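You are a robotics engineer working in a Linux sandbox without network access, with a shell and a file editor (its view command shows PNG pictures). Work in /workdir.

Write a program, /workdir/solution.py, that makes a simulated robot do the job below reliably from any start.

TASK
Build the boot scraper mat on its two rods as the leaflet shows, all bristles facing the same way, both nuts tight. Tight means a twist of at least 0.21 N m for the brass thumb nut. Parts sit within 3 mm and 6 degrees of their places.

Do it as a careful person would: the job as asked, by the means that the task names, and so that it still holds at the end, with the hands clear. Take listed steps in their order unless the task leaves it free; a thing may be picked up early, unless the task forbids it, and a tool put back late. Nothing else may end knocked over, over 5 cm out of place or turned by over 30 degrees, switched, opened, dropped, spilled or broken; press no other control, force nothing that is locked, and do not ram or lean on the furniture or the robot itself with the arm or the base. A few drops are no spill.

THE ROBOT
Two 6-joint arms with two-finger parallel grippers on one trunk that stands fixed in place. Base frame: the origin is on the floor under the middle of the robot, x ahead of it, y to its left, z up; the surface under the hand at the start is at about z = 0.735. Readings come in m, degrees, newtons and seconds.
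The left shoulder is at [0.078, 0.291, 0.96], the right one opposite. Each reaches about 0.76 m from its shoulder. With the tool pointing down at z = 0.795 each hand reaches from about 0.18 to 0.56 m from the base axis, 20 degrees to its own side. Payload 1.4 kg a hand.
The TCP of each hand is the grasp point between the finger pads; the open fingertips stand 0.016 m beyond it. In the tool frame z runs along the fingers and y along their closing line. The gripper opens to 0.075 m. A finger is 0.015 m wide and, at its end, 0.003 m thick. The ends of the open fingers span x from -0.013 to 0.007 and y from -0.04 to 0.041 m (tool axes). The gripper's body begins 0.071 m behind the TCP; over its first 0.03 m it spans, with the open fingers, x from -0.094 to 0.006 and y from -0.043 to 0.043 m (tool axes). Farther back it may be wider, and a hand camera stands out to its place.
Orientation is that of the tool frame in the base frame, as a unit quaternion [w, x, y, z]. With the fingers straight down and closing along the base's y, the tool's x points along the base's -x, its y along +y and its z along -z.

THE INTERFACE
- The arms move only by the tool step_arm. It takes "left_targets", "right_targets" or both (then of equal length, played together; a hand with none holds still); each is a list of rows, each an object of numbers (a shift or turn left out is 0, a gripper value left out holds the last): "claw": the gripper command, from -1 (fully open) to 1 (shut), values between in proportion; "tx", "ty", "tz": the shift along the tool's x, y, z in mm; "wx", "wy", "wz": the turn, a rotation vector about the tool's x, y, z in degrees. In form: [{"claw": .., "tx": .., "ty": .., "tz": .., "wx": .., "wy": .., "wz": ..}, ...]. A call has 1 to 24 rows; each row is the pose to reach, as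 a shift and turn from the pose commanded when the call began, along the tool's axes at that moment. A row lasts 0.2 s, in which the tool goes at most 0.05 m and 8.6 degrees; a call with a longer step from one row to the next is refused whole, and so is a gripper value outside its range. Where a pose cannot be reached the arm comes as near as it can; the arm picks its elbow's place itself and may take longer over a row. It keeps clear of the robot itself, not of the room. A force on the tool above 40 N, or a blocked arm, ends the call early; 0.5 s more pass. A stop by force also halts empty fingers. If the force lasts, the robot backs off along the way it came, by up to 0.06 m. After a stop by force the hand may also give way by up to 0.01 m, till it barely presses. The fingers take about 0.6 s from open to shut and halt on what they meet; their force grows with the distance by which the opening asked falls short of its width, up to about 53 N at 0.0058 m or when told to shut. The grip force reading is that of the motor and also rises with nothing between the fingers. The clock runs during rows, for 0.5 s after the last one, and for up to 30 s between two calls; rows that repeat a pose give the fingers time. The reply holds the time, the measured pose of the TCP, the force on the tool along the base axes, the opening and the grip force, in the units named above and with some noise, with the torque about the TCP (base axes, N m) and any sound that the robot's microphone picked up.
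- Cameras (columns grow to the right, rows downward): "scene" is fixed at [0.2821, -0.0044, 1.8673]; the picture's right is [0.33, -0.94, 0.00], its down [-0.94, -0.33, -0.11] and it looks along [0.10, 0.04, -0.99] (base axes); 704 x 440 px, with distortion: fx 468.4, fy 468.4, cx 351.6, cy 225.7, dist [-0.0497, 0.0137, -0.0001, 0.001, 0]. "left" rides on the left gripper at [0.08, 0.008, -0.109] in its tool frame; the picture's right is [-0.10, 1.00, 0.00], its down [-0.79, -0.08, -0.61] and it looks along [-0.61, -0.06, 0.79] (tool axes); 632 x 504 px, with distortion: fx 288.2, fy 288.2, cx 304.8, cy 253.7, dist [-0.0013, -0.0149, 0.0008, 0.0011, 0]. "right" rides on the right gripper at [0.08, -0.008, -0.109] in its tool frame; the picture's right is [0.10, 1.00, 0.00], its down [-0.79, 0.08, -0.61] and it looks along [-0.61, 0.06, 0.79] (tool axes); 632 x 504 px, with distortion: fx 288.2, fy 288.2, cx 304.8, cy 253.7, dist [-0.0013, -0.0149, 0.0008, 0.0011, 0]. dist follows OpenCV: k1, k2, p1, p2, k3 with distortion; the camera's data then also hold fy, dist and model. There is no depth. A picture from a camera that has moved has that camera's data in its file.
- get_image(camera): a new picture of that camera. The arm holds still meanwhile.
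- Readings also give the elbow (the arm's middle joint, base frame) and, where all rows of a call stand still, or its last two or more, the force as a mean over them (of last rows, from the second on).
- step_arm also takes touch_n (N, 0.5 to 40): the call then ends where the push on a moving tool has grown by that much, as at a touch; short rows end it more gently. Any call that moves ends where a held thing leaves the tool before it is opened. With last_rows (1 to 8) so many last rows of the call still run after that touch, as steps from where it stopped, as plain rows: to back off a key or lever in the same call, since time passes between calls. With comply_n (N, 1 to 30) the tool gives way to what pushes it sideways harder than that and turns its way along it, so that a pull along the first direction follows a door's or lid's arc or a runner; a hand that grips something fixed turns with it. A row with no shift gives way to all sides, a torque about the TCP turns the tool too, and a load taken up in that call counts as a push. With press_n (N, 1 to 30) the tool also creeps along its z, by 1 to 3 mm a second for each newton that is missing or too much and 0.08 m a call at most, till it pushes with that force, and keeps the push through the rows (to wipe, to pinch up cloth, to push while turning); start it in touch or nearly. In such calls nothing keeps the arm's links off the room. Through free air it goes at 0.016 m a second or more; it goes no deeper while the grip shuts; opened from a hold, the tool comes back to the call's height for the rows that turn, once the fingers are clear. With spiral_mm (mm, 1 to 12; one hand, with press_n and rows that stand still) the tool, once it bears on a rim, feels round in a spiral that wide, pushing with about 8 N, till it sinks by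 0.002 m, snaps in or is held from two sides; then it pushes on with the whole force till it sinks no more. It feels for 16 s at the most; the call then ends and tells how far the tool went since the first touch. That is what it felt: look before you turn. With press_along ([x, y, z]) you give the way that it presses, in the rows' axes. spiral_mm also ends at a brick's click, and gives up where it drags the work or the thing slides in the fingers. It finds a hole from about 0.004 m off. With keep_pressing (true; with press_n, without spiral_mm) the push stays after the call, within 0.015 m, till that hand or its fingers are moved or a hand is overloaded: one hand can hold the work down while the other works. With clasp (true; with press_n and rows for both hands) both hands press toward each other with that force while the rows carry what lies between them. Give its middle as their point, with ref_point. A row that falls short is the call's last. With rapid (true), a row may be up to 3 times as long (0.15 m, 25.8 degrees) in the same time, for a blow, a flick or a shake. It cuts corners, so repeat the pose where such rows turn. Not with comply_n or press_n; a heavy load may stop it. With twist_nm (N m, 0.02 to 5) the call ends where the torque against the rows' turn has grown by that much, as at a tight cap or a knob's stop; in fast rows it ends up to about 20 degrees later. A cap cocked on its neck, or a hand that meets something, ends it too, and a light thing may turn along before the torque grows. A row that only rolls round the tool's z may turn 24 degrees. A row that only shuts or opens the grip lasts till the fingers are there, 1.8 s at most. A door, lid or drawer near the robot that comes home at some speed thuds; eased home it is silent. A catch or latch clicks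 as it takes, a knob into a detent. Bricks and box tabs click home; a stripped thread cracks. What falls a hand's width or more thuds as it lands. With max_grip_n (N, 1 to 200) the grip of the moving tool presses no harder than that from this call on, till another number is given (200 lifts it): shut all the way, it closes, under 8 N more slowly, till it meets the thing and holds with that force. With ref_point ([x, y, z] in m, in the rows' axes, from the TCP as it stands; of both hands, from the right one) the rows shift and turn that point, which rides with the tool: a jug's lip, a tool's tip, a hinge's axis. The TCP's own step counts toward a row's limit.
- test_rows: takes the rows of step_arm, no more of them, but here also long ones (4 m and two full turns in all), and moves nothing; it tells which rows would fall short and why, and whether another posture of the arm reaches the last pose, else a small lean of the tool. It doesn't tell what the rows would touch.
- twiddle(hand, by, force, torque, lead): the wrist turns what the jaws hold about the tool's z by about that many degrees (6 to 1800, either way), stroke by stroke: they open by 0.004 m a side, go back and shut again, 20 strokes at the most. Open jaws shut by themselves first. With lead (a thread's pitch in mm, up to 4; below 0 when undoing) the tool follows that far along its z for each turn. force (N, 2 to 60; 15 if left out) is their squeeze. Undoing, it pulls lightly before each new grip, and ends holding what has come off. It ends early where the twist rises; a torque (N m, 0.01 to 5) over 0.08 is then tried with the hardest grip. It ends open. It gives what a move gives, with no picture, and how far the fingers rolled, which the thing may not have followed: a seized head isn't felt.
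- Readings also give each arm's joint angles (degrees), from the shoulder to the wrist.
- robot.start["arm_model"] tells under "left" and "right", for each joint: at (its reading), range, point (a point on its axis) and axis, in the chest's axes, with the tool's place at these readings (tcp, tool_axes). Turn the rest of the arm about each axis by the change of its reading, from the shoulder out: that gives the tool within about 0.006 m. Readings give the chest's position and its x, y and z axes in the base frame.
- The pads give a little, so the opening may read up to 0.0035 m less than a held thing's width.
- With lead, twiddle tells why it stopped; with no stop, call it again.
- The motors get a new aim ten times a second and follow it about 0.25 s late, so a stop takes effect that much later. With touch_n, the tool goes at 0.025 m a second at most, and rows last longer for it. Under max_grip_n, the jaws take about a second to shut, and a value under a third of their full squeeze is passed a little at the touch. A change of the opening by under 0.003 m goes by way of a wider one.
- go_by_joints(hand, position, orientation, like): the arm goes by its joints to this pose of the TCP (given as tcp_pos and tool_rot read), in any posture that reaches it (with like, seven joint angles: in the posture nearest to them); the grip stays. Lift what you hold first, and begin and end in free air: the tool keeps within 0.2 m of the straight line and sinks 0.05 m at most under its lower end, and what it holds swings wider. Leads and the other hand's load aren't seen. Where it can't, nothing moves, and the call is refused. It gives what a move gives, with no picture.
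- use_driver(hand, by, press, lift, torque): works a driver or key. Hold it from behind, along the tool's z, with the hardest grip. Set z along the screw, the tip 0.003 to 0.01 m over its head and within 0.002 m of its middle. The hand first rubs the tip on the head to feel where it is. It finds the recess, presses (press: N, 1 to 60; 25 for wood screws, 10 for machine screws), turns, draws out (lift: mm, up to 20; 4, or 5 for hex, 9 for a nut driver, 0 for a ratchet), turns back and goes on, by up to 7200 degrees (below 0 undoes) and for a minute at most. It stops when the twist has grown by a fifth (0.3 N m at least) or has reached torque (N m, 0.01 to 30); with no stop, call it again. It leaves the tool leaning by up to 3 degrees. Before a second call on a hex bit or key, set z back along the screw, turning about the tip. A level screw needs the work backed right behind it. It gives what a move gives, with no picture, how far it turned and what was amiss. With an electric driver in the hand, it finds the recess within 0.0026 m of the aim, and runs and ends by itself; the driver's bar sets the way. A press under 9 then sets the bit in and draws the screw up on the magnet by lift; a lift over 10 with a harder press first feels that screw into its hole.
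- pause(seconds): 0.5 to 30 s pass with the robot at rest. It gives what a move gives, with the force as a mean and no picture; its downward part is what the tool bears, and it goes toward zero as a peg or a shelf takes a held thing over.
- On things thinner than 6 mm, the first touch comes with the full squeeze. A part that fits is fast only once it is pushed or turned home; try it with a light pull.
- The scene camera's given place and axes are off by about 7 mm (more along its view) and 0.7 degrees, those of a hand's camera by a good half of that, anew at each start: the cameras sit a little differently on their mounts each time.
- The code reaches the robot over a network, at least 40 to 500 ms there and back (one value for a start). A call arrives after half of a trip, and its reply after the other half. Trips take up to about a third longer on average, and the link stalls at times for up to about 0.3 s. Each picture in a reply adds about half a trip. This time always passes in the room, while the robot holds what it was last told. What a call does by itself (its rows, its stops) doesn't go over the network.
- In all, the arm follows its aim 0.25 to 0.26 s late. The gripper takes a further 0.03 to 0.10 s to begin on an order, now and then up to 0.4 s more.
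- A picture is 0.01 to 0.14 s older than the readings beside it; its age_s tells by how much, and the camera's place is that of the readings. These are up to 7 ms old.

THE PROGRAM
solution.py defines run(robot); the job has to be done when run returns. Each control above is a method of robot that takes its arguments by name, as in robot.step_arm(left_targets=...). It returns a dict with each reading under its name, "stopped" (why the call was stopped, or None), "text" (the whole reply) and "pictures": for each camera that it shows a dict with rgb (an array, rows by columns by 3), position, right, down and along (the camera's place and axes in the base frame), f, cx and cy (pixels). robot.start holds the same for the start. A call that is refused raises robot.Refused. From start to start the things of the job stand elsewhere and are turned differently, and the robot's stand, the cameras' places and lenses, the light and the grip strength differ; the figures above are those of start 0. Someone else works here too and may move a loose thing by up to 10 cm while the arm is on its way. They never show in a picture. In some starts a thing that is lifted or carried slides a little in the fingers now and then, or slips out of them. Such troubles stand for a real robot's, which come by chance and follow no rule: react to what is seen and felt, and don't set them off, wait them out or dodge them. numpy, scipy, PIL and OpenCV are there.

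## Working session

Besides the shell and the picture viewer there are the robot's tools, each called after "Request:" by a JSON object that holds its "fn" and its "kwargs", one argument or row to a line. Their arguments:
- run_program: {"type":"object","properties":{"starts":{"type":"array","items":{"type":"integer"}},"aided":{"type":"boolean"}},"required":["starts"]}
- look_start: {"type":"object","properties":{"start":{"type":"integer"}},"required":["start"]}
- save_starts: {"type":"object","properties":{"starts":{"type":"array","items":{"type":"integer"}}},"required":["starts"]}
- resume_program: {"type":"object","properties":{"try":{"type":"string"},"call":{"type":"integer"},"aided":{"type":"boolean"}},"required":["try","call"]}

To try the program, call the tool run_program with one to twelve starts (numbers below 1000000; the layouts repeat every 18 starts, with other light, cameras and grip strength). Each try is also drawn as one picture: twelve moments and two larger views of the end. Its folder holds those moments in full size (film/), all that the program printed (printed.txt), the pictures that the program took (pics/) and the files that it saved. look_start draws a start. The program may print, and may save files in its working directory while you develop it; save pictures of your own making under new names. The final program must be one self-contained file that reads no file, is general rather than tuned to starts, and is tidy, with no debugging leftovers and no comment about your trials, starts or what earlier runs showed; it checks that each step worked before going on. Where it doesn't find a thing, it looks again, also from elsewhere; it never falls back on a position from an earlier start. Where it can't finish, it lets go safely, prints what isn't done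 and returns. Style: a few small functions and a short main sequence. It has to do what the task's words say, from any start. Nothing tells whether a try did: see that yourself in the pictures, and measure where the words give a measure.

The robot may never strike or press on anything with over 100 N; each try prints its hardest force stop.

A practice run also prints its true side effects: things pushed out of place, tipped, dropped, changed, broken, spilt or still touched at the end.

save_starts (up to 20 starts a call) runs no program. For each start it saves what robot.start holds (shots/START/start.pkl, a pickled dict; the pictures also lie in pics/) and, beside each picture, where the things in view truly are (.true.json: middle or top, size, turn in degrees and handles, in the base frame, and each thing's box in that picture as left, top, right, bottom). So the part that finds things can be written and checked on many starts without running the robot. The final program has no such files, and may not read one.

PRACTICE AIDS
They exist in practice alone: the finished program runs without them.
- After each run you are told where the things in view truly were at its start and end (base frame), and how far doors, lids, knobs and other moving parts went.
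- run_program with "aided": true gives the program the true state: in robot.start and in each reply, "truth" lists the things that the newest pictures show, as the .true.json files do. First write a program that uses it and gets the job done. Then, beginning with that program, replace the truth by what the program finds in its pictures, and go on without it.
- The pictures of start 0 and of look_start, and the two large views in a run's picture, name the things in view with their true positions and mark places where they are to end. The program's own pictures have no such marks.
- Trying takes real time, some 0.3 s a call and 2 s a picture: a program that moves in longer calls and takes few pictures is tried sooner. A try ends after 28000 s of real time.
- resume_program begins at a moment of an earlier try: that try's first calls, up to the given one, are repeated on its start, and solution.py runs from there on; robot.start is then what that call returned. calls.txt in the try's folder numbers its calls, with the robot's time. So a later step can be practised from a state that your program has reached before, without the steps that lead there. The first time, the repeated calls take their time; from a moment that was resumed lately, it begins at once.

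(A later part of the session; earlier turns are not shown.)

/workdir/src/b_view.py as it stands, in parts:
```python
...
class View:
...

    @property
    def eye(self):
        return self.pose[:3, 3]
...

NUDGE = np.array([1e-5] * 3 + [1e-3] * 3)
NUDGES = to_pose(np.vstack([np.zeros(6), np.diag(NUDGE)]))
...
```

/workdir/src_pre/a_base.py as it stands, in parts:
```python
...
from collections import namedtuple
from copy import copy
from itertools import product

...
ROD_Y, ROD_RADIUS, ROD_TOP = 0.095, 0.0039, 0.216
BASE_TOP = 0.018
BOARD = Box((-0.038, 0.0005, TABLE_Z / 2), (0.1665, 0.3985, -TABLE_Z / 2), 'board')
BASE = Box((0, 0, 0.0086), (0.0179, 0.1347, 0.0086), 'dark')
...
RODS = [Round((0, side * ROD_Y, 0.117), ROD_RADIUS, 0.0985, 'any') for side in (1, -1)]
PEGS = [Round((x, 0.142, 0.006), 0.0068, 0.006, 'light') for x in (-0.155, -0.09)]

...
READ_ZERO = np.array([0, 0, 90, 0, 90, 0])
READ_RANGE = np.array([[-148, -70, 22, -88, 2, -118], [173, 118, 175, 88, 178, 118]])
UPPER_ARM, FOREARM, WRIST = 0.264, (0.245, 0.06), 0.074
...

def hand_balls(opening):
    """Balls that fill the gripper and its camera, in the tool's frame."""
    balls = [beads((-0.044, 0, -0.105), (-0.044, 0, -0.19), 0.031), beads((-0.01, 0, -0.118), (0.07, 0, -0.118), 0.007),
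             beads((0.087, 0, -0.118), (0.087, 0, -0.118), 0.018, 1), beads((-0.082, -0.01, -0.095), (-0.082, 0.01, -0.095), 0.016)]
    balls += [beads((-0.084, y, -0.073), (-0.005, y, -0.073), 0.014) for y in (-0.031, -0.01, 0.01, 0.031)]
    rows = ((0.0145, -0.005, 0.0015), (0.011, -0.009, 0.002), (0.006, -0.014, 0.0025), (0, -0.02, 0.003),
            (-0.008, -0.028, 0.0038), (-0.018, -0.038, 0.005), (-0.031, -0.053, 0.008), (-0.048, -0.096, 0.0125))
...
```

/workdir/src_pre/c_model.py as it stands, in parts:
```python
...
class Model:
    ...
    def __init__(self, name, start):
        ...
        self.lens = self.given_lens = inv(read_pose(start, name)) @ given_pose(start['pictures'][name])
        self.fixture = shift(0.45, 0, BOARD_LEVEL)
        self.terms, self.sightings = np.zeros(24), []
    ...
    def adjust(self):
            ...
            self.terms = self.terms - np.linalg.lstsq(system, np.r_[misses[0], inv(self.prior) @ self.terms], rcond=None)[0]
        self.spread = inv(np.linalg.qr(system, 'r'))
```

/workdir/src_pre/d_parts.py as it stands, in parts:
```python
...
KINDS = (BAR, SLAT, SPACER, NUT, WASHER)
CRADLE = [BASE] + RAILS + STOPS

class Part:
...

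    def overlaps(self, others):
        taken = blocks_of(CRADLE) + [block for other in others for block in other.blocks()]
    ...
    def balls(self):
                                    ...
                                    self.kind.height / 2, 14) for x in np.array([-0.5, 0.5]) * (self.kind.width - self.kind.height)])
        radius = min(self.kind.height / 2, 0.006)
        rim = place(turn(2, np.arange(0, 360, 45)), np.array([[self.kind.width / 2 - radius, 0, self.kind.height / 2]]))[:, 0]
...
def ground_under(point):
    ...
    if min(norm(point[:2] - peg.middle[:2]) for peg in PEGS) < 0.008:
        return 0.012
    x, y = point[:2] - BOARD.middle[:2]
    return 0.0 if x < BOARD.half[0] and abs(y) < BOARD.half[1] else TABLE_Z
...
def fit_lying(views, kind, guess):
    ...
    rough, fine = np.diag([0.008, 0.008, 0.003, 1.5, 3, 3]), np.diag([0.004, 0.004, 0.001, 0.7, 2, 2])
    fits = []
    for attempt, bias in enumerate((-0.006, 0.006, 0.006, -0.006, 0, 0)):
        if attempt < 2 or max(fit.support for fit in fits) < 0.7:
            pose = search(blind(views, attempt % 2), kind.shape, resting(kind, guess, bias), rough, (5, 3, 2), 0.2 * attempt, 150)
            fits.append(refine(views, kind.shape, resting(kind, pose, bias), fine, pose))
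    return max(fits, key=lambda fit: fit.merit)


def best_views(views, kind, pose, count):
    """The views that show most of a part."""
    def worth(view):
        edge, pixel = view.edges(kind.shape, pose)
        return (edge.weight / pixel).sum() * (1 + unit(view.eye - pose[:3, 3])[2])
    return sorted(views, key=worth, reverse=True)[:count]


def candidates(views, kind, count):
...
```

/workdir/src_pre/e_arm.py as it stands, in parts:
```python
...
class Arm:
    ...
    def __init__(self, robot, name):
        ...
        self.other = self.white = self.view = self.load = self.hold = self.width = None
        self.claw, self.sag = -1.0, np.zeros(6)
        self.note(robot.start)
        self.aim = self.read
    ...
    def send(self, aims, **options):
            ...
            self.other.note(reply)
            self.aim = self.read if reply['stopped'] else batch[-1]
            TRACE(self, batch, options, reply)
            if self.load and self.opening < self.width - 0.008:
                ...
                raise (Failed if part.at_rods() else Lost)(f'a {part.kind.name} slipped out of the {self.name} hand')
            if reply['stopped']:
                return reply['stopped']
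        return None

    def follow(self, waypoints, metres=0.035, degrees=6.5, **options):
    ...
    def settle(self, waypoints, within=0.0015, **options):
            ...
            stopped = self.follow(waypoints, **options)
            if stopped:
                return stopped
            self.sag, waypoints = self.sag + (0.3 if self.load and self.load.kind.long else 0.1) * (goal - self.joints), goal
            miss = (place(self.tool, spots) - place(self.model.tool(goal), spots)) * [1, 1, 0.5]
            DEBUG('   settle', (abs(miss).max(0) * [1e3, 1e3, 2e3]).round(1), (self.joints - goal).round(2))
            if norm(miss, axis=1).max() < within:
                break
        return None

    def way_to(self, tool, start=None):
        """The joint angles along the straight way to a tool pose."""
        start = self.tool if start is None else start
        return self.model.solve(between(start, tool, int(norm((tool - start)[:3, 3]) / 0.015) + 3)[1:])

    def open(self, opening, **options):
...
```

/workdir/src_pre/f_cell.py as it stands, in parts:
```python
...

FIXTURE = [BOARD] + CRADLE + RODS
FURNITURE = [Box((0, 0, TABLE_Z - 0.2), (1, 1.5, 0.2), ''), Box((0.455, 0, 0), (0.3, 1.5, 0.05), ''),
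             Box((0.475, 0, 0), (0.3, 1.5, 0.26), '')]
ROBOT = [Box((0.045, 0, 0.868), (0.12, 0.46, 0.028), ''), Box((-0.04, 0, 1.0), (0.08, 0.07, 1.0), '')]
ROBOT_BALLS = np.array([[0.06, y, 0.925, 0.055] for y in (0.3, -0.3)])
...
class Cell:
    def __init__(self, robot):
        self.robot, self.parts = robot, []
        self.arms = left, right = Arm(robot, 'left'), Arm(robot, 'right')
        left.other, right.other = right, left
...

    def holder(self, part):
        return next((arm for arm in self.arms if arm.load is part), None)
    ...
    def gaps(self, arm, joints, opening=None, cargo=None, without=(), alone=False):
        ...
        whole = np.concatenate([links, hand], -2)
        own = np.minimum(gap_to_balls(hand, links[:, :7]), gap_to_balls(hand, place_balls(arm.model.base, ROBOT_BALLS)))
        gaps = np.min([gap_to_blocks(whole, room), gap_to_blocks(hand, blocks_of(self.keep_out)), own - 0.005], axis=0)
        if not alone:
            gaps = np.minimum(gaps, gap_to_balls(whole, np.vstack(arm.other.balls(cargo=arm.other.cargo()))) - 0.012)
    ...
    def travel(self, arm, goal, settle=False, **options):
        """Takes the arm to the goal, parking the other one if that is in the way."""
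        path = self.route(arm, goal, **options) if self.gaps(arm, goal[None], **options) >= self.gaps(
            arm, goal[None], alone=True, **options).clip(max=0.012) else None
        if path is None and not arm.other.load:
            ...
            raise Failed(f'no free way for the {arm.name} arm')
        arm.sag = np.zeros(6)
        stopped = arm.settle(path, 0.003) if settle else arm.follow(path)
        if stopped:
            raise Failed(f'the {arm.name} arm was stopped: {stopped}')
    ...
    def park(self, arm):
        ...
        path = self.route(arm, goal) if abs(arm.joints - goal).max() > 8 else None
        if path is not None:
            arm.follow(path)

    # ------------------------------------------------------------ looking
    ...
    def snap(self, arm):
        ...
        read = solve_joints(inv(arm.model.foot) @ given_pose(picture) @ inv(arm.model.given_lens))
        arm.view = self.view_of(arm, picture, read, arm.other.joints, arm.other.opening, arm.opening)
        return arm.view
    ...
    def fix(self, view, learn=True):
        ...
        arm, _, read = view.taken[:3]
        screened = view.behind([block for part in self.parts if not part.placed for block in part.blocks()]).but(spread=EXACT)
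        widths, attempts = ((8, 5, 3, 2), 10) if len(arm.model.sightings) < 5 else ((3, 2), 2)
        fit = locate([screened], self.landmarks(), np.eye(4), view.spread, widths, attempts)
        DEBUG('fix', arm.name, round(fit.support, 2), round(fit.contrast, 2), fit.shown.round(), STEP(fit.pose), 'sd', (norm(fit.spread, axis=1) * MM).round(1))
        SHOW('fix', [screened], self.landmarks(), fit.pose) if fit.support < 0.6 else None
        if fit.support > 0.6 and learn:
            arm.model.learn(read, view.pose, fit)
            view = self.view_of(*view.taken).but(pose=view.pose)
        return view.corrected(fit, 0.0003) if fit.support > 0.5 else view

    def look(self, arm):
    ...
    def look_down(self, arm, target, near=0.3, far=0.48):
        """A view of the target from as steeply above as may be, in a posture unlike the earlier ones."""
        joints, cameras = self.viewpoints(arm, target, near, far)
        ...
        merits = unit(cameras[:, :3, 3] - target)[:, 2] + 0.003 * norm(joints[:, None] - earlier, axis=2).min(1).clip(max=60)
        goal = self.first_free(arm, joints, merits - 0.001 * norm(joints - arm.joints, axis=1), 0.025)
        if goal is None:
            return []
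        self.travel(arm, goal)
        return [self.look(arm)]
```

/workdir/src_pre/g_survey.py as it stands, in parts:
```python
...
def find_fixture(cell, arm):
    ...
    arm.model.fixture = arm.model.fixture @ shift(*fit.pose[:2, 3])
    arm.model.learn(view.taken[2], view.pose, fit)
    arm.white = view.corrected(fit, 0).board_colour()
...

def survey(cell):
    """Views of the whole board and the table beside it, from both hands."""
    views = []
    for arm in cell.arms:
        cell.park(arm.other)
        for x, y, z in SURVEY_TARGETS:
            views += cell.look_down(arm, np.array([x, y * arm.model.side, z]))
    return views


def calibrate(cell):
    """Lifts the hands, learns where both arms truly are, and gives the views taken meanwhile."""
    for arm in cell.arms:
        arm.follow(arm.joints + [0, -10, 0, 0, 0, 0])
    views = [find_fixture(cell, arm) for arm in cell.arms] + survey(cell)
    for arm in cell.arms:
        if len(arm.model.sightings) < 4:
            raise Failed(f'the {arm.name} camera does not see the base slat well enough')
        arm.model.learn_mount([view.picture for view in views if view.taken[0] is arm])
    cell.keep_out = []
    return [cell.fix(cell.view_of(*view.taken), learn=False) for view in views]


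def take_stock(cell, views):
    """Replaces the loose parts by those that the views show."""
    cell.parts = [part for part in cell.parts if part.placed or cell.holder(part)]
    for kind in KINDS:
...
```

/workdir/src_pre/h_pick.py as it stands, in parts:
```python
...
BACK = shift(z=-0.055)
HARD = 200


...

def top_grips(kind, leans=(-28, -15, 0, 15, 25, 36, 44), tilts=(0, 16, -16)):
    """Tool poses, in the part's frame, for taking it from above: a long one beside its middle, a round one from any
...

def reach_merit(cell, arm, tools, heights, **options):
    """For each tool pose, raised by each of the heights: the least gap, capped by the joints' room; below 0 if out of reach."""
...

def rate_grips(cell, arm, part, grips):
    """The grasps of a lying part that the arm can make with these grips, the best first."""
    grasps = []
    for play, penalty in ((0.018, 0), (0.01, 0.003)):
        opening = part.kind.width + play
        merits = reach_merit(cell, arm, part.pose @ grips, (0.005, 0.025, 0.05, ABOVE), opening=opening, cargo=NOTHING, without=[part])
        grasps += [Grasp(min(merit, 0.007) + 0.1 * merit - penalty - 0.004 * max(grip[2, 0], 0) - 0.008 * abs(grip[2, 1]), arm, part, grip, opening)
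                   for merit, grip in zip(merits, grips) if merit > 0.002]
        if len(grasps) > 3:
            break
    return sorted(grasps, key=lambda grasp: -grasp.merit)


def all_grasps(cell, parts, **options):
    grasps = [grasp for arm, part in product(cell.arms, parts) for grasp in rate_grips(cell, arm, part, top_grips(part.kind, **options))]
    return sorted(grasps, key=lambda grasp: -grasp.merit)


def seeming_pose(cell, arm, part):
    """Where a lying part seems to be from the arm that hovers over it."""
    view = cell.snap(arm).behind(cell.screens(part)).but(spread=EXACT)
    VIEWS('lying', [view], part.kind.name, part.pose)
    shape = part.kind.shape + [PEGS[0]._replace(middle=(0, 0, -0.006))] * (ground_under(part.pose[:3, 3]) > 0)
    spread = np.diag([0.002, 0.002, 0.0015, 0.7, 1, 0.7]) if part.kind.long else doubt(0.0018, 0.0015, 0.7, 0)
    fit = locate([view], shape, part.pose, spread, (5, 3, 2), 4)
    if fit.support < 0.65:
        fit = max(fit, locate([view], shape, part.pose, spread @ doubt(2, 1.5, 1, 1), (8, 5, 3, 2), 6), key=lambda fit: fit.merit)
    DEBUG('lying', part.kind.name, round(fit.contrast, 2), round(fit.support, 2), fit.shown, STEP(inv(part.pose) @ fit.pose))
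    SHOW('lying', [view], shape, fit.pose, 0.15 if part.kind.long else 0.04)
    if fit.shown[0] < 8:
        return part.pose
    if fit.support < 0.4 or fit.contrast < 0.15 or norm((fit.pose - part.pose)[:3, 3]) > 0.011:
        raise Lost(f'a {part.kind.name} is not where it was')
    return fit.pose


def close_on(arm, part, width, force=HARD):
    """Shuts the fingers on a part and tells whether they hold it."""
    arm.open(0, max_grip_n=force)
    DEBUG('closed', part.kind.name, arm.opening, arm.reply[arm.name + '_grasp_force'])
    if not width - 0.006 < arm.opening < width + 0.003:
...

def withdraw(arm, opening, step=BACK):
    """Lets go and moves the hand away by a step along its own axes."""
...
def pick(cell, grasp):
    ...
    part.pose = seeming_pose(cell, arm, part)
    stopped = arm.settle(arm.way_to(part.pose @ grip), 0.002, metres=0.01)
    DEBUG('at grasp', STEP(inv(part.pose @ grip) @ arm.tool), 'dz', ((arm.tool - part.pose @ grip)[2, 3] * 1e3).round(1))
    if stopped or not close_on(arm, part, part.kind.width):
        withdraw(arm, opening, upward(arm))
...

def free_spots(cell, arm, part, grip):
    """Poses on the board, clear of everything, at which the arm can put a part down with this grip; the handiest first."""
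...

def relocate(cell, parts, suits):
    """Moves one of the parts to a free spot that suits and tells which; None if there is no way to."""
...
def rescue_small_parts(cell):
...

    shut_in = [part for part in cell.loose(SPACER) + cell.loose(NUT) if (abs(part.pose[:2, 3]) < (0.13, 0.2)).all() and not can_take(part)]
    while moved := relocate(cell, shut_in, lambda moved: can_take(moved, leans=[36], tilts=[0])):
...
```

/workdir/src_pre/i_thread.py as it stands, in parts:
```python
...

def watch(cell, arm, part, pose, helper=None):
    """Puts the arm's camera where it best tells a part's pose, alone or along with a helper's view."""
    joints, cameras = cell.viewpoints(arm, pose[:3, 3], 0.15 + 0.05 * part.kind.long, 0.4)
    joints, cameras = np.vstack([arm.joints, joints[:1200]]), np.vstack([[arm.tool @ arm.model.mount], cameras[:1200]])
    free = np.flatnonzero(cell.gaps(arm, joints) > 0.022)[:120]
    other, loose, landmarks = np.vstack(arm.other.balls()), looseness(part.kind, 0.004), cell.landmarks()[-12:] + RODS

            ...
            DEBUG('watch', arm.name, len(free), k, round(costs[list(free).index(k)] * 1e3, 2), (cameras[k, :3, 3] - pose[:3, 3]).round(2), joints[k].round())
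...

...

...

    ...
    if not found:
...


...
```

```bash
cd /workdir && cat > tmp/e4.py <<'EOF'
exec(open('/workdir/tmp/ed.py').read())
# ---- model
sub('a_base.py',('[[-148, -70, 22, -88, 2, -118]','[[-148, -70, 27, -88, 2, -118]'))
cut('c_model.py','        self.fixture = shift(0.45','    @property\n    def mount','''        self.home = solve_joints(inv(self.foot) @ read_pose(start, name))
        self.fixture = shift(0.45, 0, BOARD_LEVEL)
        self.terms, self.sightings = np.zeros(24), []
        self.prior = np.diag([1, 1, 1, 2, 2.5, 3.5] + [0.01, 0.06, 0.12, 0.25, 0.5, 0.5] + [0.0] * 12)
        self.prior[MOUNT, MOUNT], self.prior[STAND, STAND] = doubt(0.003, 0.006, 0.35, 0.35), doubt(0.03, 0.002, 0.05, 1)
        self.spread = self.prior
        self.place_robot()

    def place_robot(self):
        """Works out the arm's foot and the robot's base in the fixture's frame; at home, the tool is where it is read."""
        self.stand = inv(self.fixture @ to_pose(self.terms[STAND])) @ self.foot
        slip = self.tool(self.home + self.error(self.home)) - self.tool(self.home)
        self.base = shift(*slip[:3, 3]) @ self.stand @ inv(self.foot)

''')
sub('c_model.py',('''        self.spread = inv(np.linalg.qr(system, 'r'))
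''','''        self.spread = inv(np.linalg.qr(system, 'r'))
        self.place_robot()
'''))
sub('f_cell.py',("ROBOT = [Box((0.045, 0, 0.868), (0.12, 0.46, 0.028), ''),","ROBOT = [Box((0.047, 0, 0.83), (0.123, 0.46, 0.033), ''),"),
('''        own = np.minimum(gap_to_balls(hand, links[:, :7]), gap_to_balls(hand, place_balls(arm.model.base, ROBOT_BALLS)))
        gaps = np.min([gap_to_blocks(whole, room), gap_to_blocks(hand, blocks_of(self.keep_out)), own - 0.005], axis=0)
''','''        as_read = place_balls(arm.model.foot @ link_frames(joints - arm.model.terms[OFFSETS])[-1], HAND_BODY)
        own = np.min([gap_to_balls(hand, links[:, :7]), gap_to_balls(hand, place_balls(arm.model.base, ROBOT_BALLS)),
                      gap_to_blocks(as_read, blocks_of(ROBOT))], axis=0)
        gaps = np.min([gap_to_blocks(whole, room), gap_to_blocks(hand, blocks_of(self.keep_out)), own - 0.005], axis=0)
'''),
('''        self.robot, self.parts = robot, []
''','''        self.robot, self.parts, self.mishaps = robot, [], 0
'''),
('''        """Takes the arm to the goal, parking the other one if that is in the way."""
''','''        """Takes the arm to the goal, parking the other one if that is in the way."""
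        arm.anchor()
'''),
('''        DEBUG('fix', arm.name''','''        if fit.support < 0.55 and fit.shown[0] > 30:
            fit = best_fit([fit, locate([screened], self.landmarks(), np.eye(4), 3 * view.spread, (8, 5, 3, 2), 4)])
        DEBUG('fix', arm.name'''),
('''        return view.corrected(fit, 0.0003) if fit.support > 0.5 else view
''','''        if fit.support > 0.4:
            return view.corrected(fit, 0.0003 if fit.support > 0.5 else 0.0008)
        return view.but(spread=2 * view.spread)
'''))
sub('a_base.py',('''def hand_balls(opening):
    """Balls that fill the gripper and its camera, in the tool's frame."""
    balls = [beads((-0.044, 0, -0.105), (-0.044, 0, -0.19), 0.031), beads((-0.01, 0, -0.118), (0.07, 0, -0.118), 0.007),
             beads((0.087, 0, -0.118), (0.087, 0, -0.118), 0.018, 1), beads((-0.082, -0.01, -0.095), (-0.082, 0.01, -0.095), 0.016)]
    balls += [beads((-0.084, y, -0.073), (-0.005, y, -0.073), 0.014) for y in (-0.031, -0.01, 0.01, 0.031)]
''','''HAND_BODY = np.vstack([beads((-0.044, 0, -0.105), (-0.044, 0, -0.19), 0.031), beads((-0.01, 0, -0.118), (0.07, 0, -0.118), 0.007),
                       [0.087, 0, -0.118, 0.018], beads((-0.082, -0.01, -0.095), (-0.082, 0.01, -0.095), 0.016)]
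                      + [beads((-0.084, y, -0.073), (-0.005, y, -0.073), 0.014) for y in (-0.031, -0.01, 0.01, 0.031)])


def hand_balls(opening):
    """Balls that fill the gripper, with its camera and its fingers, in the tool's frame."""
    balls = [HAND_BODY]
'''))
sub('b_view.py',('''NUDGE = np.array''','''def best_fit(fits):
    return max(fits, key=lambda fit: fit.merit)


NUDGE = np.array'''))
sub('d_parts.py',('    return max(fits, key=lambda fit: fit.merit)\n','    return best_fit(fits)\n'))
# ---- arm
sub('e_arm.py',('''        self.claw, self.sag = -1.0, np.zeros(6)
''','''        self.claw, self.sag, self.adrift = -1.0, np.zeros(6), False
'''),
('''            self.aim = self.read if reply['stopped'] else batch[-1]
''','''            stopped = reply['stopped'] or ('a row fell short' if 'out of reach' in reply['text'] else None)
            self.aim, self.adrift = (self.read, True) if stopped else (batch[-1], self.adrift)
'''),
('''            if reply['stopped']:
                return reply['stopped']
        return None
''','''            if stopped:
                return stopped
        return None

    def anchor(self):
        """After a stop, the robot's command is known only roughly; this sets it to the pose that is read."""
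        if self.adrift:
            position, orientation, joints = (list(self.reply[self.name + key]) for key in ('_tcp_pos', '_tool_rot', '_joint angles'))
            with suppress(self.robot.Refused):
                reply = self.robot.go_by_joints(hand=self.name, position=position, orientation=orientation, like=joints)
                self.aim, self.adrift = self.read, False
                self.note(reply)
                DEBUG('anchor', self.name, (self.read - self.aim).round(2), reply['stopped'])
'''))
sub('a_base.py',('from copy import copy\n','from contextlib import suppress\nfrom copy import copy\n'))
sub('g_survey.py',('part.placed or cell.holder(part)]','part.at_rods() or cell.holder(part)]'))
EOF
python3 tmp/e4.py && grep -n "at_rods" src/*.py && sed -n 1,12p tmp/mont.py
```

```text
src/d_parts.py:35:    def at_rods(self):
src/e_arm.py:81:                raise (Failed if part.at_rods() else Lost)(f'a {part.kind.name} slipped out of the {self.name} hand')
src/g_survey.py:58:    cell.parts = [part for part in cell.parts if part.at_rods() or cell.holder(part)]
src/i_thread.py:63:def look_at_rods(cell, arm):
src/i_thread.py:72:def measure_held(cell, arm, reach, look=look_at_rods):
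src/m_main.py:67:    part = next((part for part in cell.loose(kind) if cell.holder(part) or part.at_rods()), None)
import cv2, numpy as np, pickle
def mont(ims,cols,path,scale=1,labels=None):
    ims=[cv2.resize(np.ascontiguousarray(i),None,fx=scale,fy=scale,interpolation=cv2.INTER_AREA if scale<1 else cv2.INTER_CUBIC) for i in ims]
    h=max(i.shape[0] for i in ims); w=max(i.shape[1] for i in ims); rows=-(-len(ims)//cols)
    M=np.zeros((rows*h,cols*w,3),np.uint8)
    for k,i in enumerate(ims):
        if i.ndim==2: i=np.dstack([i]*3)
        i=i.copy()
        cv2.putText(i,str(labels[k] if labels is not None else k),(3,14),0,.5,(0,255,0),1)
        M[k//cols*h:k//cols*h+i.shape[0],k%cols*w:k%cols*w+i.shape[1]]=i
    cv2.imwrite(path,M[:,:,::-1])
def pic(e): return next(iter(e['pictures'].values()))
```

```bash
cd /workdir && cat > tmp/e5.py <<'EOF'
exec(open('/workdir/tmp/ed.py').read())
sub('/workdir/tmp/fake.py',('a.model.fixture=shift(x0,y0,.747)','a.model.fixture=shift(x0,y0,.747); a.model.place_robot()'),("s.start=pickle.load","s.Refused=KeyError; s.start=pickle.load"))
sub('d_parts.py',('''    def overlaps(self, others):''','''    def toppled(self):
        return self.pose[2, 2] < 0.7

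    def off_peg(self):
        return self.kind is WASHER and self.pose[2, 3] < 0.006

    def overlaps(self, others):'''),
('''        radius = min(self.kind.height / 2, 0.006)''','''        radius = min(self.kind.height / 2, 0.006)'''))
cut('h_pick.py','def top_grips(','def reach_merit(','''def top_grips(part, leans=(-28, -15, 0, 15, 25, 36, 44), tilts=(0, 9, -9, 16, -16)):
    """Tool poses, in the part's frame, for taking it from above: a long one beside its middle, a round one from any
    side, and if need be with one finger higher than the other."""
    kind = part.kind
    if kind.long:
        return np.array([shift(0.018 - kind.width / 2, y) @ turn(2, yaw) @ pinch(kind, lean)
                         for y in (-0.1, -0.08, -0.06, 0.06, 0.08, 0.1) for yaw in (90, -90) for lean in (-15, 0, 15, 30)])
    if part.off_peg():
        kind, tilts = kind._replace(bite=kind.waist), [0]
    return np.vstack([turn(2, YAWS) @ shift(z=kind.waist + max(0.00037 * abs(tilt) - 0.002, 0)) @ turn(0, tilt)
                      @ shift(z=-kind.waist) @ pinch(kind, lean) for lean in leans for tilt in tilts])


''')
cut('h_pick.py','def rate_grips(','def close_on(','''def rate_grips(cell, arm, part, grips):
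    """The grasps of a lying part that the arm can make with these grips, the best first; after mishaps chance has a say."""
    grasps, tools = [], part.pose @ grips
    costs = (0.004 * np.maximum(tools[:, 2, 0], 0) + 0.008 * abs(tools[:, 2, 1]) + 0.008 * abs(tools[:, 2, 0]) * part.off_peg()
             + RNG.uniform(0, 0.001 * min(cell.mishaps, 3), len(grips)))
    for play, penalty in ((0.018, 0), (0.01, 0.003)):
        opening = part.kind.width + play
        merits = reach_merit(cell, arm, tools, (0.005, 0.025, 0.05, ABOVE), opening=opening, cargo=NOTHING, without=[part])
        grasps += [Grasp(min(merit, 0.007) + 0.1 * merit - penalty - cost, arm, part, grip, opening)
                   for merit, cost, grip in zip(merits, costs, grips) if merit > 0.002]
        if len(grasps) > 3:
            break
    return sorted(grasps, key=lambda grasp: -grasp.merit)


def all_grasps(cell, parts, **options):
    grasps = [grasp for arm, part in product(cell.arms, parts) for grasp in rate_grips(cell, arm, part, top_grips(part, **options))]
    return sorted(grasps, key=lambda grasp: -grasp.merit)


def seeming_pose(cell, arm, part):
    """Where a lying part seems to be from the arm that hovers over it."""
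    view = cell.snap(arm).behind(cell.screens(part)).but(spread=EXACT)
    VIEWS('lying', [view], part.kind.name, part.pose)
    shape = part.kind.shape + [PEGS[0]._replace(middle=(0, 0, -0.006))] * (ground_under(part.pose[:3, 3]) > 0)
    spread = (np.diag([0.002, 0.002, 0.0015, 0.7, 1, 0.7]) if part.kind.long else
              doubt(0.0018, 0.0015, 3 if part.toppled() else 0.7, 0))
    fit = locate([view], shape, part.pose, spread, (5, 3, 2), 4)
    if fit.support < 0.65 or fit.weakest < 0.5:
        fit = best_fit([fit, locate([view], shape, part.pose, spread @ doubt(2, 1.5, 1, 1), (8, 5, 3, 2), 6)])
    DEBUG('lying', part.kind.name, round(fit.contrast, 2), round(fit.support, 2), round(fit.weakest, 2), fit.shown, STEP(inv(part.pose) @ fit.pose))
    SHOW('lying', [view], shape, fit.pose, 0.15 if part.kind.long else 0.04)
    if fit.shown[0] < 8:
        return part.pose
    if fit.support < 0.5 or fit.weakest < 0.4 or fit.contrast < 0.1 or norm((fit.pose - part.pose)[:3, 3]) > 0.011:
        raise Lost(f'a {part.kind.name} is not where it was')
    return fit.pose


''')
cut('h_pick.py','def close_on(','def withdraw(','''def close_on(arm, part, width, gently=False):
    """Shuts the fingers on a part and tells whether they hold it."""
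    for force in (GENTLE, HARD) if gently else (HARD,):
        arm.open(0, max_grip_n=force)
        DEBUG('closed', part.kind.name, arm.opening, arm.reply[arm.name + '_grasp_force'])
    if not width - 0.006 < arm.opening < width + 0.003:
        return False
    arm.load, arm.hold, arm.width = part, inv(arm.tool) @ part.pose, arm.opening
    return True


''')
sub('h_pick.py',('HARD = 200\n','GENTLE, HARD = 12, 200\n'),
('''    stopped = arm.settle(arm.way_to(part.pose @ grip), 0.002, metres=0.01)
''','''    tool = shift(z=-0.004 if part.off_peg() else -0.001) @ part.pose @ grip
    stopped = arm.settle(arm.way_to(tool), 0.002, metres=0.01)
'''),
("not close_on(arm, part, part.kind.width):","not close_on(arm, part, part.kind.width, gently=abs(tool[2, 1]) > 0.1):"))
cut('h_pick.py','def free_spots(','def relocate(','''def parted(kind, grip):
    """How far the fingers open to let go of a part on the board."""
    return kind.height + 0.008 if abs(grip[2, 1]) > 0.7 else kind.width + 0.018


def free_spots(cell, arm, part, grip):
    """Poses on the board, clear of everything, at which the arm can put a part down with this grip; the handiest first."""
    count = 12000 if part.kind.long else 4000
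    poses = turn(2, RNG.uniform(-180, 180, count))
    poses[:, :2, 3] = RNG.uniform((-0.2, -0.4), (0.12, 0.4), (count, 2))
    balls = place_balls(poses, part.balls())
    on_board = (abs(balls[..., :2] - BOARD.middle[:2]) < np.subtract(BOARD.half[:2], 0.018)).all((1, 2))
    gaps = gap_to_blocks(balls, cell.screens(part) + blocks_of(PEGS + [stack_to(ROD_TOP, 0.035)]))
    costs = norm(poses[:, :2, 3] - (-0.11, 0), axis=1) - 5 * np.minimum(gaps, 0.04) + (gaps < 0.015)
    poses = poses[[k for k in np.argsort(costs) if on_board[k] and gaps[k] > 0.007][:600]]
    if not len(poses):
        return poses
    merits = reach_merit(cell, arm, poses @ grip, (0.006, 0.03, ABOVE), opening=parted(part.kind, grip), cargo=NOTHING, without=[part])
    return poses[merits > 0.004]


def put_down(cell, arm, pose):
    """Brings the part in the arm's hand to that pose on the board and lets go."""
    part, tool = arm.load, pose @ inv(arm.hold)
    above = arm.model.solve(raised(tool, ABOVE))
    cell.make_room(arm, np.array([above, arm.model.solve(tool)]))
    cell.travel(arm, above)
    if arm.settle(arm.way_to(raised(tool, 0.02)), 0.003):
        raise Failed(f'the {arm.name} arm was stopped on its way down')
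    arm.follow(arm.way_to(shift(z=-0.003) @ tool), metres=0.007)
    DEBUG('put down', STEP(pose), STEP(inv(pose) @ part.pose))
    part.pose, arm.load = resting(part.kind, part.pose), None
    withdraw(arm, parted(part.kind, tool), BACK if abs(tool[2, 1]) > 0.7 else upward(arm))


def set_aside(cell, arm):
    """Lays what the arm holds on a free spot; a long part that is held from the front goes down on its far edge."""
    tilt = shift(0.018) @ turn(1, 40 * (abs(arm.hold[1, 2]) > 0.7)) @ shift(-0.018)
    spots = free_spots(cell, arm, arm.load, tilt @ inv(arm.hold))
    if not len(spots):
        raise Failed(f'there is no room for the {arm.load.kind.name} on the board')
    put_down(cell, arm, spots[0] @ tilt)


def stand_up(cell, part):
    """Takes a spacer that lies on its side, and sets it down rocked so far that it falls onto its end."""
    middle = np.array([0, 0, SPACER.height / 2, 1])
    for first, second in ((44, -15), (-15, 44), (36, -15), (-15, 36), (25, -28)):
        grips = inv(TOPPLE) @ turn(2, [0, 180]) @ pinch(SPACER._replace(waist=SPACER.width / 2), first)
        for grasp in sorted((grasp for arm in cell.arms for grasp in rate_grips(cell, arm, part, grips)), key=lambda grasp: -grasp.merit):
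            rocked = shift(z=0.0135) @ pointing(0, second) @ shift(*-(inv(grasp.grip) @ middle)[:3])
            spots = free_spots(cell, grasp.arm, part, rocked)
            if len(spots):
                pick(cell, grasp)
                grasp.arm.hold = inv(rocked)
                return put_down(cell, grasp.arm, spots[0])
    raise Lost('a spacer lies on its side, out of reach')


''')
sub('d_parts.py',('CRADLE = [BASE]','TOPPLE = shift(z=SPACER.width / 2) @ turn(1, 90) @ shift(z=-SPACER.height / 2)\nCRADLE = [BASE]'))
sub('m_main.py',('top_grips(kind, [lean], [0])','top_grips(part, [lean], [0])'))
# ---- threading
sub('i_thread.py',('''def watch(cell, arm, part, pose, helper=None):
    """Puts the arm's camera where it best tells a part's pose, alone or along with a helper's view."""''',
'''def watch(cell, arm, part, pose, helper=None, elsewhere=False):
    """Puts the arm's camera where it best tells a part's pose, alone or along with a helper's view."""'''),
('''    free = np.flatnonzero(cell.gaps(arm, joints) > 0.022)[:120]
''','''    moved = norm((cameras - cameras[0])[:, :3, 3], axis=1) >= 0.08 * (elsewhere or cell.mishaps > 0)
    free = np.flatnonzero(moved & (cell.gaps(arm, joints) > 0.022))[:120]
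'''),
('''            return arm.follow(path) if k else None
''','''            return cell.drive(arm, path) if k else None
'''))
cut('i_thread.py','''    for reach, widths in ((reach, (3, 2))''','def upright(','''    fits = []
    for reach, widths in ((reach, (3, 2)), (0.008, (8, 5, 3, 2))):
        fits.append(locate(views, part.kind.shape, part.pose, looseness(part.kind, reach), widths, 5))
        fit = best_fit(fits)
        DEBUG('held', part.kind.name, round(fit.contrast, 2), (fit.met / (fit.shown + 1)).round(2), round(fit.weakest, 2), fit.shown.round(), STEP(inv(part.pose) @ fit.pose),
              'sd', (norm(fit.spread, axis=1) * MM).round(1), 'tilt', np.degrees(fit.pose[:2, 2]).round(1))
        SHOW('held', views, part.kind.shape, fit.pose, 0.16 if part.kind.long else 0.04)
        seen = fit.support > 0.45 and (fit.met > 0.35 * fit.shown - 2).all() and fit.weakest > 0.36 * part.kind.long
        if seen and fit.weakest > 0.5:
            break
    if not seen:
        raise Failed(f'the {part.kind.name} is not seen in the hand')
    part.pose, arm.hold = fit.pose, inv(arm.tool) @ fit.pose


''')
cut('i_thread.py','def find_on_rods(','def press_down(','''def find_on_rods(cell, part, seat):
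    """Looks for a released part on its rods, first on its seat, then all the way up, and tells if it is seated."""
    kind, higher = part.kind, []
    arm = min(cell.arms, key=lambda arm: norm((arm.tool - seat)[:3, 3]))
    spread = np.diag([0.0007, 0.0007, 0.0015, 1, 1, 0.3 * kind.long + 1e-6])
    for attempt, eye in enumerate((arm, arm.other) * 2):
        watch(cell, eye, part, seat, elsewhere=attempt > 1)
        views = [cell.look(eye).behind(cell.screens(part))]
        VIEWS('seated', views, kind.name, seat)
        heights = np.arange(0, ROD_TOP - seat[2, 3], 0.004) if attempt else [0]
        fit = best_fit(locate(views, kind.shape, shift(z=height) @ seat, spread, (3, 2), 2) for height in heights)
        DEBUG('seated', kind.name, round(fit.contrast, 2), round(fit.support, 2), round(fit.weakest, 2), fit.shown.round(), STEP(inv(seat) @ fit.pose))
        SHOW('seated', views, kind.shape, fit.pose, 0.16 if kind.long else 0.04)
        if fit.support > 0.5 and fit.merit > 0.15:
            if part.holes(fit.pose)[:, 2].max() < seat[2, 3] + 0.0022:
                return True
            higher.append(fit)
        if len(higher) == 2:
            break
    if not higher:
        cell.parts.remove(part)
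        raise Lost(f'the {kind.name} is not seen on its rod')
    part.pose = best_fit(higher).pose
    return False


''')
sub('f_cell.py',('''        """Takes the arm to the goal, parking the other one if that is in the way."""
        arm.anchor()
''','''        """Takes the arm to the goal, parking the other one if that is in the way."""
'''),
('''        arm.sag = np.zeros(6)
        stopped = arm.settle(path, 0.003) if settle else arm.follow(path)
''','''        self.drive(arm, path, settle)

    def drive(self, arm, path, settle=False):
        arm.anchor()
        arm.sag = np.zeros(6)
        stopped = arm.settle(path, 0.003) if settle else arm.follow(path)
'''),
('''        if path is not None:
            arm.follow(path)
''','''        if path is not None:
            self.drive(arm, path)
'''))
EOF
python3 tmp/e5.py && OMP_NUM_THREADS=1 python3 -c "
import sys; sys.path.insert(0,'tmp')
from fake import *
for s in (0,3,5,7,15,17):
    cell=fake_cell(s); cell.keep_out=[]
    for y in (.095,-.095):
        seat=shift(0,y,.202)
        print(s,y,[[round(best_yaw(cell,a,WASHER,seat,pinch(WASHER._replace(bite=.001),l))[1],3) for l in ROD_LEANS] for a in cell.arms])
"
```

```text
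0 0.095 [[inf, inf, 0.0, 0.0, 0.0], [inf, inf, inf, 0.0, 0.0]]
0 -0.095 [[inf, inf, inf, inf, inf], [inf, inf, 0.0, 0.0, 0.0]]
3 0.095 [[inf, inf, inf, inf, 0.001], [inf, inf, inf, inf, inf]]
3 -0.095 [[inf, inf, inf, inf, inf], [inf, inf, inf, 0.0, 0.0]]
5 0.095 [[inf, inf, inf, inf, 0.0], [inf, inf, 0.0, 0.0, 0.001]]
5 -0.095 [[inf, inf, inf, inf, inf], [inf, 0.0, 0.0, 0.0, 0.0]]
7 0.095 [[inf, 0.004, 0.0, 0.0, 0.0], [inf, inf, 0.0, 0.001, 0.001]]
7 -0.095 [[inf, inf, inf, inf, 0.001], [inf, 0.0, 0.0, 0.0, 0.0]]
15 0.095 [[inf, inf, inf, inf, inf], [inf, inf, 0.0, 0.001, 0.001]]
15 -0.095 [[inf, inf, inf, inf, inf], [inf, inf, 0.0, 0.0, 0.0]]
17 0.095 [[inf, inf, inf, 0.0, 0.0], [inf, inf, inf, inf, inf]]
17 -0.095 [[inf, inf, inf, inf, inf], [inf, inf, inf, inf, 0.0]]
```

```bash
cd /workdir && cat > tmp/e6.py <<'EOF'
exec(open('/workdir/tmp/ed.py').read())
cut('h_pick.py','def stand_up(','def relocate(','''def stand_up(cell, part):
    """Takes a spacer that lies on its side, and sets it down rocked so far that it falls onto its end."""
    middle = np.array([0, 0, SPACER.height / 2, 1])
    for first, second in ((44, -15), (-15, 44), (36, -15), (-15, 36), (25, -28)):
        grips = inv(TOPPLE) @ turn(2, [0, 180]) @ pinch(SPACER._replace(waist=SPACER.width / 2), first)
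        for grasp in sorted((grasp for arm in cell.arms for grasp in rate_grips(cell, arm, part, grips)), key=lambda grasp: -grasp.merit):
            rocked = shift(z=0.0135) @ pointing(0, second) @ shift(*-(inv(grasp.grip) @ middle)[:3])
            for spot in free_spots(cell, grasp.arm, part, rocked)[:1]:
                pick(cell, grasp)
                grasp.arm.hold = inv(rocked)
                put_down(cell, grasp.arm, spot)
                return True
    return False


def return_to_peg(cell, part):
    """Puts a washer that lies flat on the board back on a peg, where leaning fingers can take it."""
    pegs = [shift(*peg.middle[:2], PEG_TOP) for peg in PEGS]
    pegs = [peg for peg in pegs if not any(norm((other.pose - peg)[:3, 3]) < 0.01 for other in cell.loose(WASHER))]
    grasps = all_grasps(cell, [part], leans=(0, 15, -15, 25))
    for rank, peg in product(thinned(len(grasps), 12), pegs):
        grasp, poses = grasps[rank], peg @ turn(2, YAWS)
        merits = reach_merit(cell, grasp.arm, poses @ grasp.grip, (0, 0.03, ABOVE), opening=grasp.opening, cargo=NOTHING, without=[part])
        if merits.max() > 0.004:
            pick(cell, grasp)
            put_down(cell, grasp.arm, poses[merits.argmax()])
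            return True
    return False


''')
sub('a_base.py',('BASE_TOP = 0.018\n','BASE_TOP, PEG_TOP = 0.018, 0.012\n'),("Round((x, 0.142, 0.006), 0.0068, 0.006, 'light')","Round((x, 0.142, PEG_TOP / 2), 0.0068, PEG_TOP / 2, 'light')"))
sub('d_parts.py',('        return 0.012\n','        return PEG_TOP\n'),('self.pose[2, 3] < 0.006','self.pose[2, 3] < PEG_TOP / 2'))
sub('h_pick.py',("middle=(0, 0, -0.006))]","middle=(0, 0, -PEG_TOP / 2))]"),
("    shut_in = [part for part in cell.loose(SPACER) + cell.loose(NUT) if (abs(part.pose[:2, 3]) < (0.13, 0.2)).all() and not can_take(part)]",
 "    shut_in = [part for part in cell.ready(SPACER) + cell.ready(NUT) if (abs(part.pose[:2, 3]) < (0.13, 0.2)).all() and not can_take(part)]"))
sub('f_cell.py',('''    def holder(self, part):''','''    def lying(self, kind):
        return [part for part in self.loose(kind) if not (part.at_rods() or self.holder(part))]

    def ready(self, kind):
        return [part for part in self.lying(kind) if not (part.toppled() or part.off_peg())]

    def holder(self, part):'''))
cut('g_survey.py','def survey(','def take_stock(','''def survey(cell):
    """Views of the whole board and the table beside it, from both hands."""
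    for arm in cell.arms:
        cell.park(arm.other)
        for x, y, z in SURVEY_TARGETS:
            yield from cell.look_down(arm, np.array([x, y * arm.model.side, z]))


def calibrate(cell):
    """Lifts the hands, learns where both arms truly are, and gives the views taken meanwhile."""
    for arm in cell.arms:
        arm.follow(arm.joints + [0, -10, 0, 0, 0, 0])
    shots = [find_fixture(cell, arm).shot for arm in cell.arms]
    while min(len(arm.model.sightings) for arm in cell.arms) < 4:
        if len(shots) > 30:
            raise Failed('the cameras do not see the base slat well enough')
        shots += [view.shot for view in survey(cell)] or shots
    for arm in cell.arms:
        arm.model.learn_mount([shot.picture for shot in shots if shot.arm is arm])
    cell.keep_out = []
    return [cell.fix(cell.view_of(shot), learn=False) for shot in shots[-14:]]


''')
sub('g_survey.py',('view.taken[2]','view.shot.read'),('''    cell.parts = [part for part in cell.parts if part.at_rods() or cell.holder(part)]
''','''    views = list(views)
    cell.parts = [part for part in cell.parts if part.at_rods() or cell.holder(part)]
'''))
cut('f_cell.py','''        arm.view = self.view_of(arm, picture''','''        screened = view.behind([block for part in self.parts if not part.placed''','''        arm.view = self.view_of(Shot(arm, picture, read, arm.opening, arm.other.read, arm.other.opening))
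        return arm.view

    def view_of(self, shot):
        arm, other = shot.arm, shot.arm.other
        own = np.vstack(arm.balls(shot.read + arm.model.error(shot.read), shot.opening))
        others = np.vstack(other.balls(shot.other_read + other.model.error(shot.other_read), shot.other_opening)) + [0, 0, 0, 0.0005]
        pose, spread, _ = arm.model.expect(shot.read)
        view = View(shot.picture, pose, arm.white, np.vstack([own, others]), blocks_of(ROBOT, arm.model.base))
        return view.but(spread=spread, shot=shot)

    def fix(self, view, learn=True):
        """The view with its camera's pose corrected by the fixture's edges in it."""
        arm = view.shot.arm
''')
sub('f_cell.py',('arm.model.learn(read, view.pose, fit)','arm.model.learn(view.shot.read, view.pose, fit)'),('self.view_of(*view.taken)','self.view_of(view.shot)'),
('FIXTURE = [BOARD]',"Shot = namedtuple('Shot', 'arm picture read opening other_read other_opening')\n\nFIXTURE = [BOARD]"),
('''        goal = self.first_free(arm, joints, merits - 0.001 * norm(joints - arm.joints, axis=1), 0.025)
        if goal is None:
            return []
        self.travel(arm, goal)
        return [self.look(arm)]
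''','''        goal = self.first_free(arm, joints, merits - 0.001 * norm(joints - arm.joints, axis=1), 0.025)
        if goal is not None:
            with suppress(Failed):
                self.travel(arm, goal)
                yield self.look(arm)
'''),
('''"""A view of the target from as steeply above as may be, in a posture unlike the earlier ones."""''','''"""Yields a view of the target, if one can be had: from steeply above, in a posture unlike the earlier ones."""'''))
cut('m_main.py','def fetch(','def put_on_rods(','''def fetch(cell, kind, seat):
    """Picks up a part for that seat, after laying it elsewhere if it lies badly, and gives that part."""
    if not cell.ready(kind):
        raise Lost(f'no {kind.name} is seen')
    plan = (long_planner if kind.long else round_planner)(cell, kind, seat)
    grasp = plan(cell.ready(kind))
    if grasp is None and relocate(cell, cell.ready(kind), lambda moved: plan([moved])):
        grasp = plan(cell.ready(kind))
    if grasp is None:
        raise Lost(f'no {kind.name} can be taken')
    pick(cell, grasp)
    return grasp.part


''')
sub('m_main.py',('part or fetch(cell, kind, seat).load','part or fetch(cell, kind, seat)'))
cut('m_main.py','def get_clear(',None,'''def get_clear(cell, arm):
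    """Backs a hand off from whatever it is near, by the freest way; a held part comes straight up off the rods."""
    if cell.gaps(arm, arm.joints[None])[0] < 0.008:
        tools = [arm.tool @ step for step in (upward(arm, 0.04), BACK, upward(arm, 0.03) @ BACK)]
        if arm.load and arm.load.at_rods():
            tools = [shift(z=ROD_TOP + 0.025 - arm.load.pose[2, 3]) @ arm.tool]
        ways = [way for way in map(arm.way_to, tools) if (arm.model.room(way) > 0).all()]
        if ways:
            arm.follow(max(ways, key=lambda way: cell.gaps(arm, way).mean()), metres=0.01)


def restock(cell):
    """Looks everything over anew, and puts right what has fallen."""
    take_stock(cell, survey(cell))
    righted = [stand_up(cell, part) for part in cell.lying(SPACER) if part.toppled()]
    righted += [return_to_peg(cell, part) for part in cell.lying(WASHER) if part.off_peg()]
    if any(righted):
        take_stock(cell, survey(cell))
    rescue_small_parts(cell)


def persist(cell, step, *arguments):
    """Does a step of the job. After a mishap it gets clear, looks again if a part is lost, and tries anew;
    after every third one it first lays down what it holds."""
    lost = False
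    for cell.mishaps in range(MOST_MISHAPS + 1):
        try:
            for arm in cell.arms:
                get_clear(cell, arm)
                if arm.load and (lost or cell.mishaps % 3 == 0):
                    set_aside(cell, arm)
            if lost:
                restock(cell)
            lost = False
            return step(cell, *arguments)
        except Failed as failure:
            DEBUG('FAILED', failure); print(STATE['calls'], round(STATE['t']), failure)
            lost = lost or isinstance(failure, Lost)
            if cell.mishaps == MOST_MISHAPS:
                raise


def leave(cell):
    """Lays down what the hands still hold, and takes them away from the work."""
    for arm in cell.arms:
        with suppress(Failed):
            get_clear(cell, arm)
            if arm.load:
                set_aside(cell, arm)
        with suppress(Failed):
            cell.park(arm)


def build(cell, todo):
    while todo:
        CHECKPOINT(cell, f'before {todo[0][0].name} {todo[0][1][1:3, 3]}')
        persist(cell, mount, *todo[0])
        todo.pop(0)
''')
sub('m_main.py',('ROD_LEANS = (0, 15, 30, 36, 42)\n','ROD_LEANS = (0, 15, 30, 36, 42)\nMOST_MISHAPS = 10\n'))
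EOF
python3 tmp/e6.py && grep -n "taken" src/*.py; (OMP_NUM_THREADS=1 timeout 570 python3 tmp/t14.py 7 3 12 > tmp/o1.txt 2>&1 & OMP_NUM_THREADS=1 timeout 570 python3 tmp/t14.py 10 13 17 > tmp/o2.txt 2>&1; wait); cat tmp/o1.txt tmp/o2.txt
```

```text
src/d_parts.py:46:        taken = blocks_of(CRADLE) + [block for other in others for block in other.blocks()]
src/d_parts.py:47:        return gap_to_blocks(place_balls(self.pose, self.balls()), taken) < -0.45 * min(self.kind.height, 0.012)
src/g_survey.py:42:    """Lifts the hands, learns where both arms truly are, and gives the views taken meanwhile."""
src/h_pick.py:25:    """Tool poses taken off a part: straight up, or along the fingers where the hand leans back."""
src/m_main.py:48:        raise Lost(f'no {kind.name} can be taken')
Traceback (most recent call last):
  File "/workdir/tmp/t14.py", line 49, in <module>
    for s in map(int,sys.argv[1:]): run_fake(s,len(sys.argv)==2)
                                    ~~~~~~~~^^^^^^^^^^^^^^^^^^^^
  File "/workdir/tmp/t14.py", line 37, in run_fake
    rescue_small_parts(cell); log.append('|')
    ~~~~~~~~~~~~~~~~~~^^^^^^
  File "/workdir/src/h_pick.py", line 235, in rescue_small_parts
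    while moved := relocate(cell, shut_in, lambda moved: can_take(moved, leans=[36], tilts=[0])):
                   ~~~~~~~~^^^^^^^^^^^^^^^^^^^^^^^^^^^^^^^^^^^^^^^^^^^^^^^^^^^^^^^^^^^^^^^^^^^^^
  File "/workdir/src/h_pick.py", line 220, in relocate
    pick(cell, grasp)
    ~~~~^^^^^^^^^^^^^
  File "/workdir/src/h_pick.py", line 132, in pick
    if stopped or not close_on(arm, part, part.kind.width, gently=abs(tool[2, 1]) > 0.1):
                      ~~~~~~~~^^^^^^^^^^^^^^^^^^^^^^^^^^^^^^^^^^^^^^^^^^^^^^^^^^^^^^^^^^
TypeError: run_fake.<locals>.close() got an unexpected keyword argument 'gently'
Traceback (most recent call last):
  File "/workdir/tmp/t14.py", line 49, in <module>
    for s in map(int,sys.argv[1:]): run_fake(s,len(sys.argv)==2)
                                    ~~~~~~~~^^^^^^^^^^^^^^^^^^^^
  File "/workdir/tmp/t14.py", line 37, in run_fake
    rescue_small_parts(cell); log.append('|')
    ~~~~~~~~~~~~~~~~~~^^^^^^
  File "/workdir/src/h_pick.py", line 235, in rescue_small_parts
    while moved := relocate(cell, shut_in, lambda moved: can_take(moved, leans=[36], tilts=[0])):
                   ~~~~~~~~^^^^^^^^^^^^^^^^^^^^^^^^^^^^^^^^^^^^^^^^^^^^^^^^^^^^^^^^^^^^^^^^^^^^^
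  File "/workdir/src/h_pick.py", line 220, in relocate
    pick(cell, grasp)
    ~~~~^^^^^^^^^^^^^
  File "/workdir/src/h_pick.py", line 132, in pick
    if stopped or not close_on(arm, part, part.kind.width, gently=abs(tool[2, 1]) > 0.1):
                      ~~~~~~~~^^^^^^^^^^^^^^^^^^^^^^^^^^^^^^^^^^^^^^^^^^^^^^^^^^^^^^^^^^
TypeError: run_fake.<locals>.close() got an unexpected keyword argument 'gently'
```

```bash
cd /workdir && sed -i 's/def close(arm,part,width,force=200)/def close(arm,part,width,gently=False)/' tmp/t14.py && (OMP_NUM_THREADS=1 timeout 570 python3 tmp/t14.py 7 3 12 > tmp/o1.txt 2>&1 & OMP_NUM_THREADS=1 timeout 570 python3 tmp/t14.py 10 13 17 > tmp/o2.txt 2>&1; wait); cat tmp/o1.txt tmp/o2.txt
```

```text
7 [ 0.38 -0.08] t1111 n485 Rsp8 PUT| Rbr8 n7 d180| Lsp8 d82| Rsp8 d82| Rsl8 n4 d94| Lsp8 d46| Rsp8 d46| Lbr8 n21 d108| Lsp8 d14| Rsp7 PUT Rsp8 d14| Rsl8 n15 d26| Rsp6 PUT Lsp8 d7| Rsp6 PUT Rsp8 d7| Lbr7 PUT Rbr8 n6 d0| Rsl8 n9 d16| Lwa8 d4| Lwa4 d4| Rnu8 d-3 sl120| Lnu2 d-3 sr120|
3 [ 0.58 -0.04] t1079 n472 Lnu8 PUT Rsp8 PUT Lsp8 PUT Rsp1 PUT| Lbr7 n3 d38| Lsp8 d82| Rsp8 d82| Rsl8 n40 d7| Lsp8 d46| Rsp8 d46| Lbr8 n40 d7| Lsp8 d14| Rsp8 d14| Rsl8 n1 d0| Lsp8 d7| Rsp8 d7| Lbr8 n37 d18| Rsl5 n22 d16| Lwa8 d4| Rwa8 d4| Lnu8 d-3 sl97| Rnu8 d-3 sr112|
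12 [ 0.43 -0.14] t1069 n459 Rsp8 PUT Rsp8 PUT| Rbr8 n12 d143| Lsp8 d82| Rsp8 d82| Rsl8 n13 d94| Lsp8 d46| Rsp8 d46| Rbr3 n2 d58| Lsp8 d14| Rsp8 d14| Rsl8 n18 d26| Lsp8 d7| Rsp7 d7| Lbr8 PUT Rbr8 n4 d0| Rsl8 n8 d16| Lwa8 d4| Rwa8 d4| Lnu8 d-3 sl120| Rnu8 d-3 sr120|
10 [ 0.43 -0.04] t1082 n481 Lnu8 PUT Lsp8 PUT Rsp8 PUT Rsp8 PUT Lsp8 PUT| Lbr8 n32 d158| Lsp8 d82| Lsp8 d82| Rsl8 n20 d101| Lsp8 d46| Lsp8 d46| Lbr8 n17 d86| Lsp8 d14| Lsp7 d14| Rsl8 n17 d26| Lsp7 d7| Lsp4 d7| Lbr8 n15 d12| Rsl7 n15 d16| Lwa8 d4| Lwa8 d4| Lnu8 d-3 sl120| Lnu8 d-3 sr120|
13 [ 0.43 -0.08] t1072 n458 Rnu8 PUT Lsp8 PUT Rsp7 PUT| Lbr8 n37 d180| Rsp7 d82| Rsp8 d82| Rsl8 n15 d101| Rsp8 d46| Rsp8 d46| Lbr8 n29 d108| Rsp8 d14| Rsp8 d14| Rsl8 n10 d26| Rsp8 d7| Rsp8 d7| Lbr8 n22 d36| Rsl7 n3 d16| Rwa8 d4| Rwa8 d4| Rnu8 d-3 sl120| Rnu8 d-3 sr120|
```

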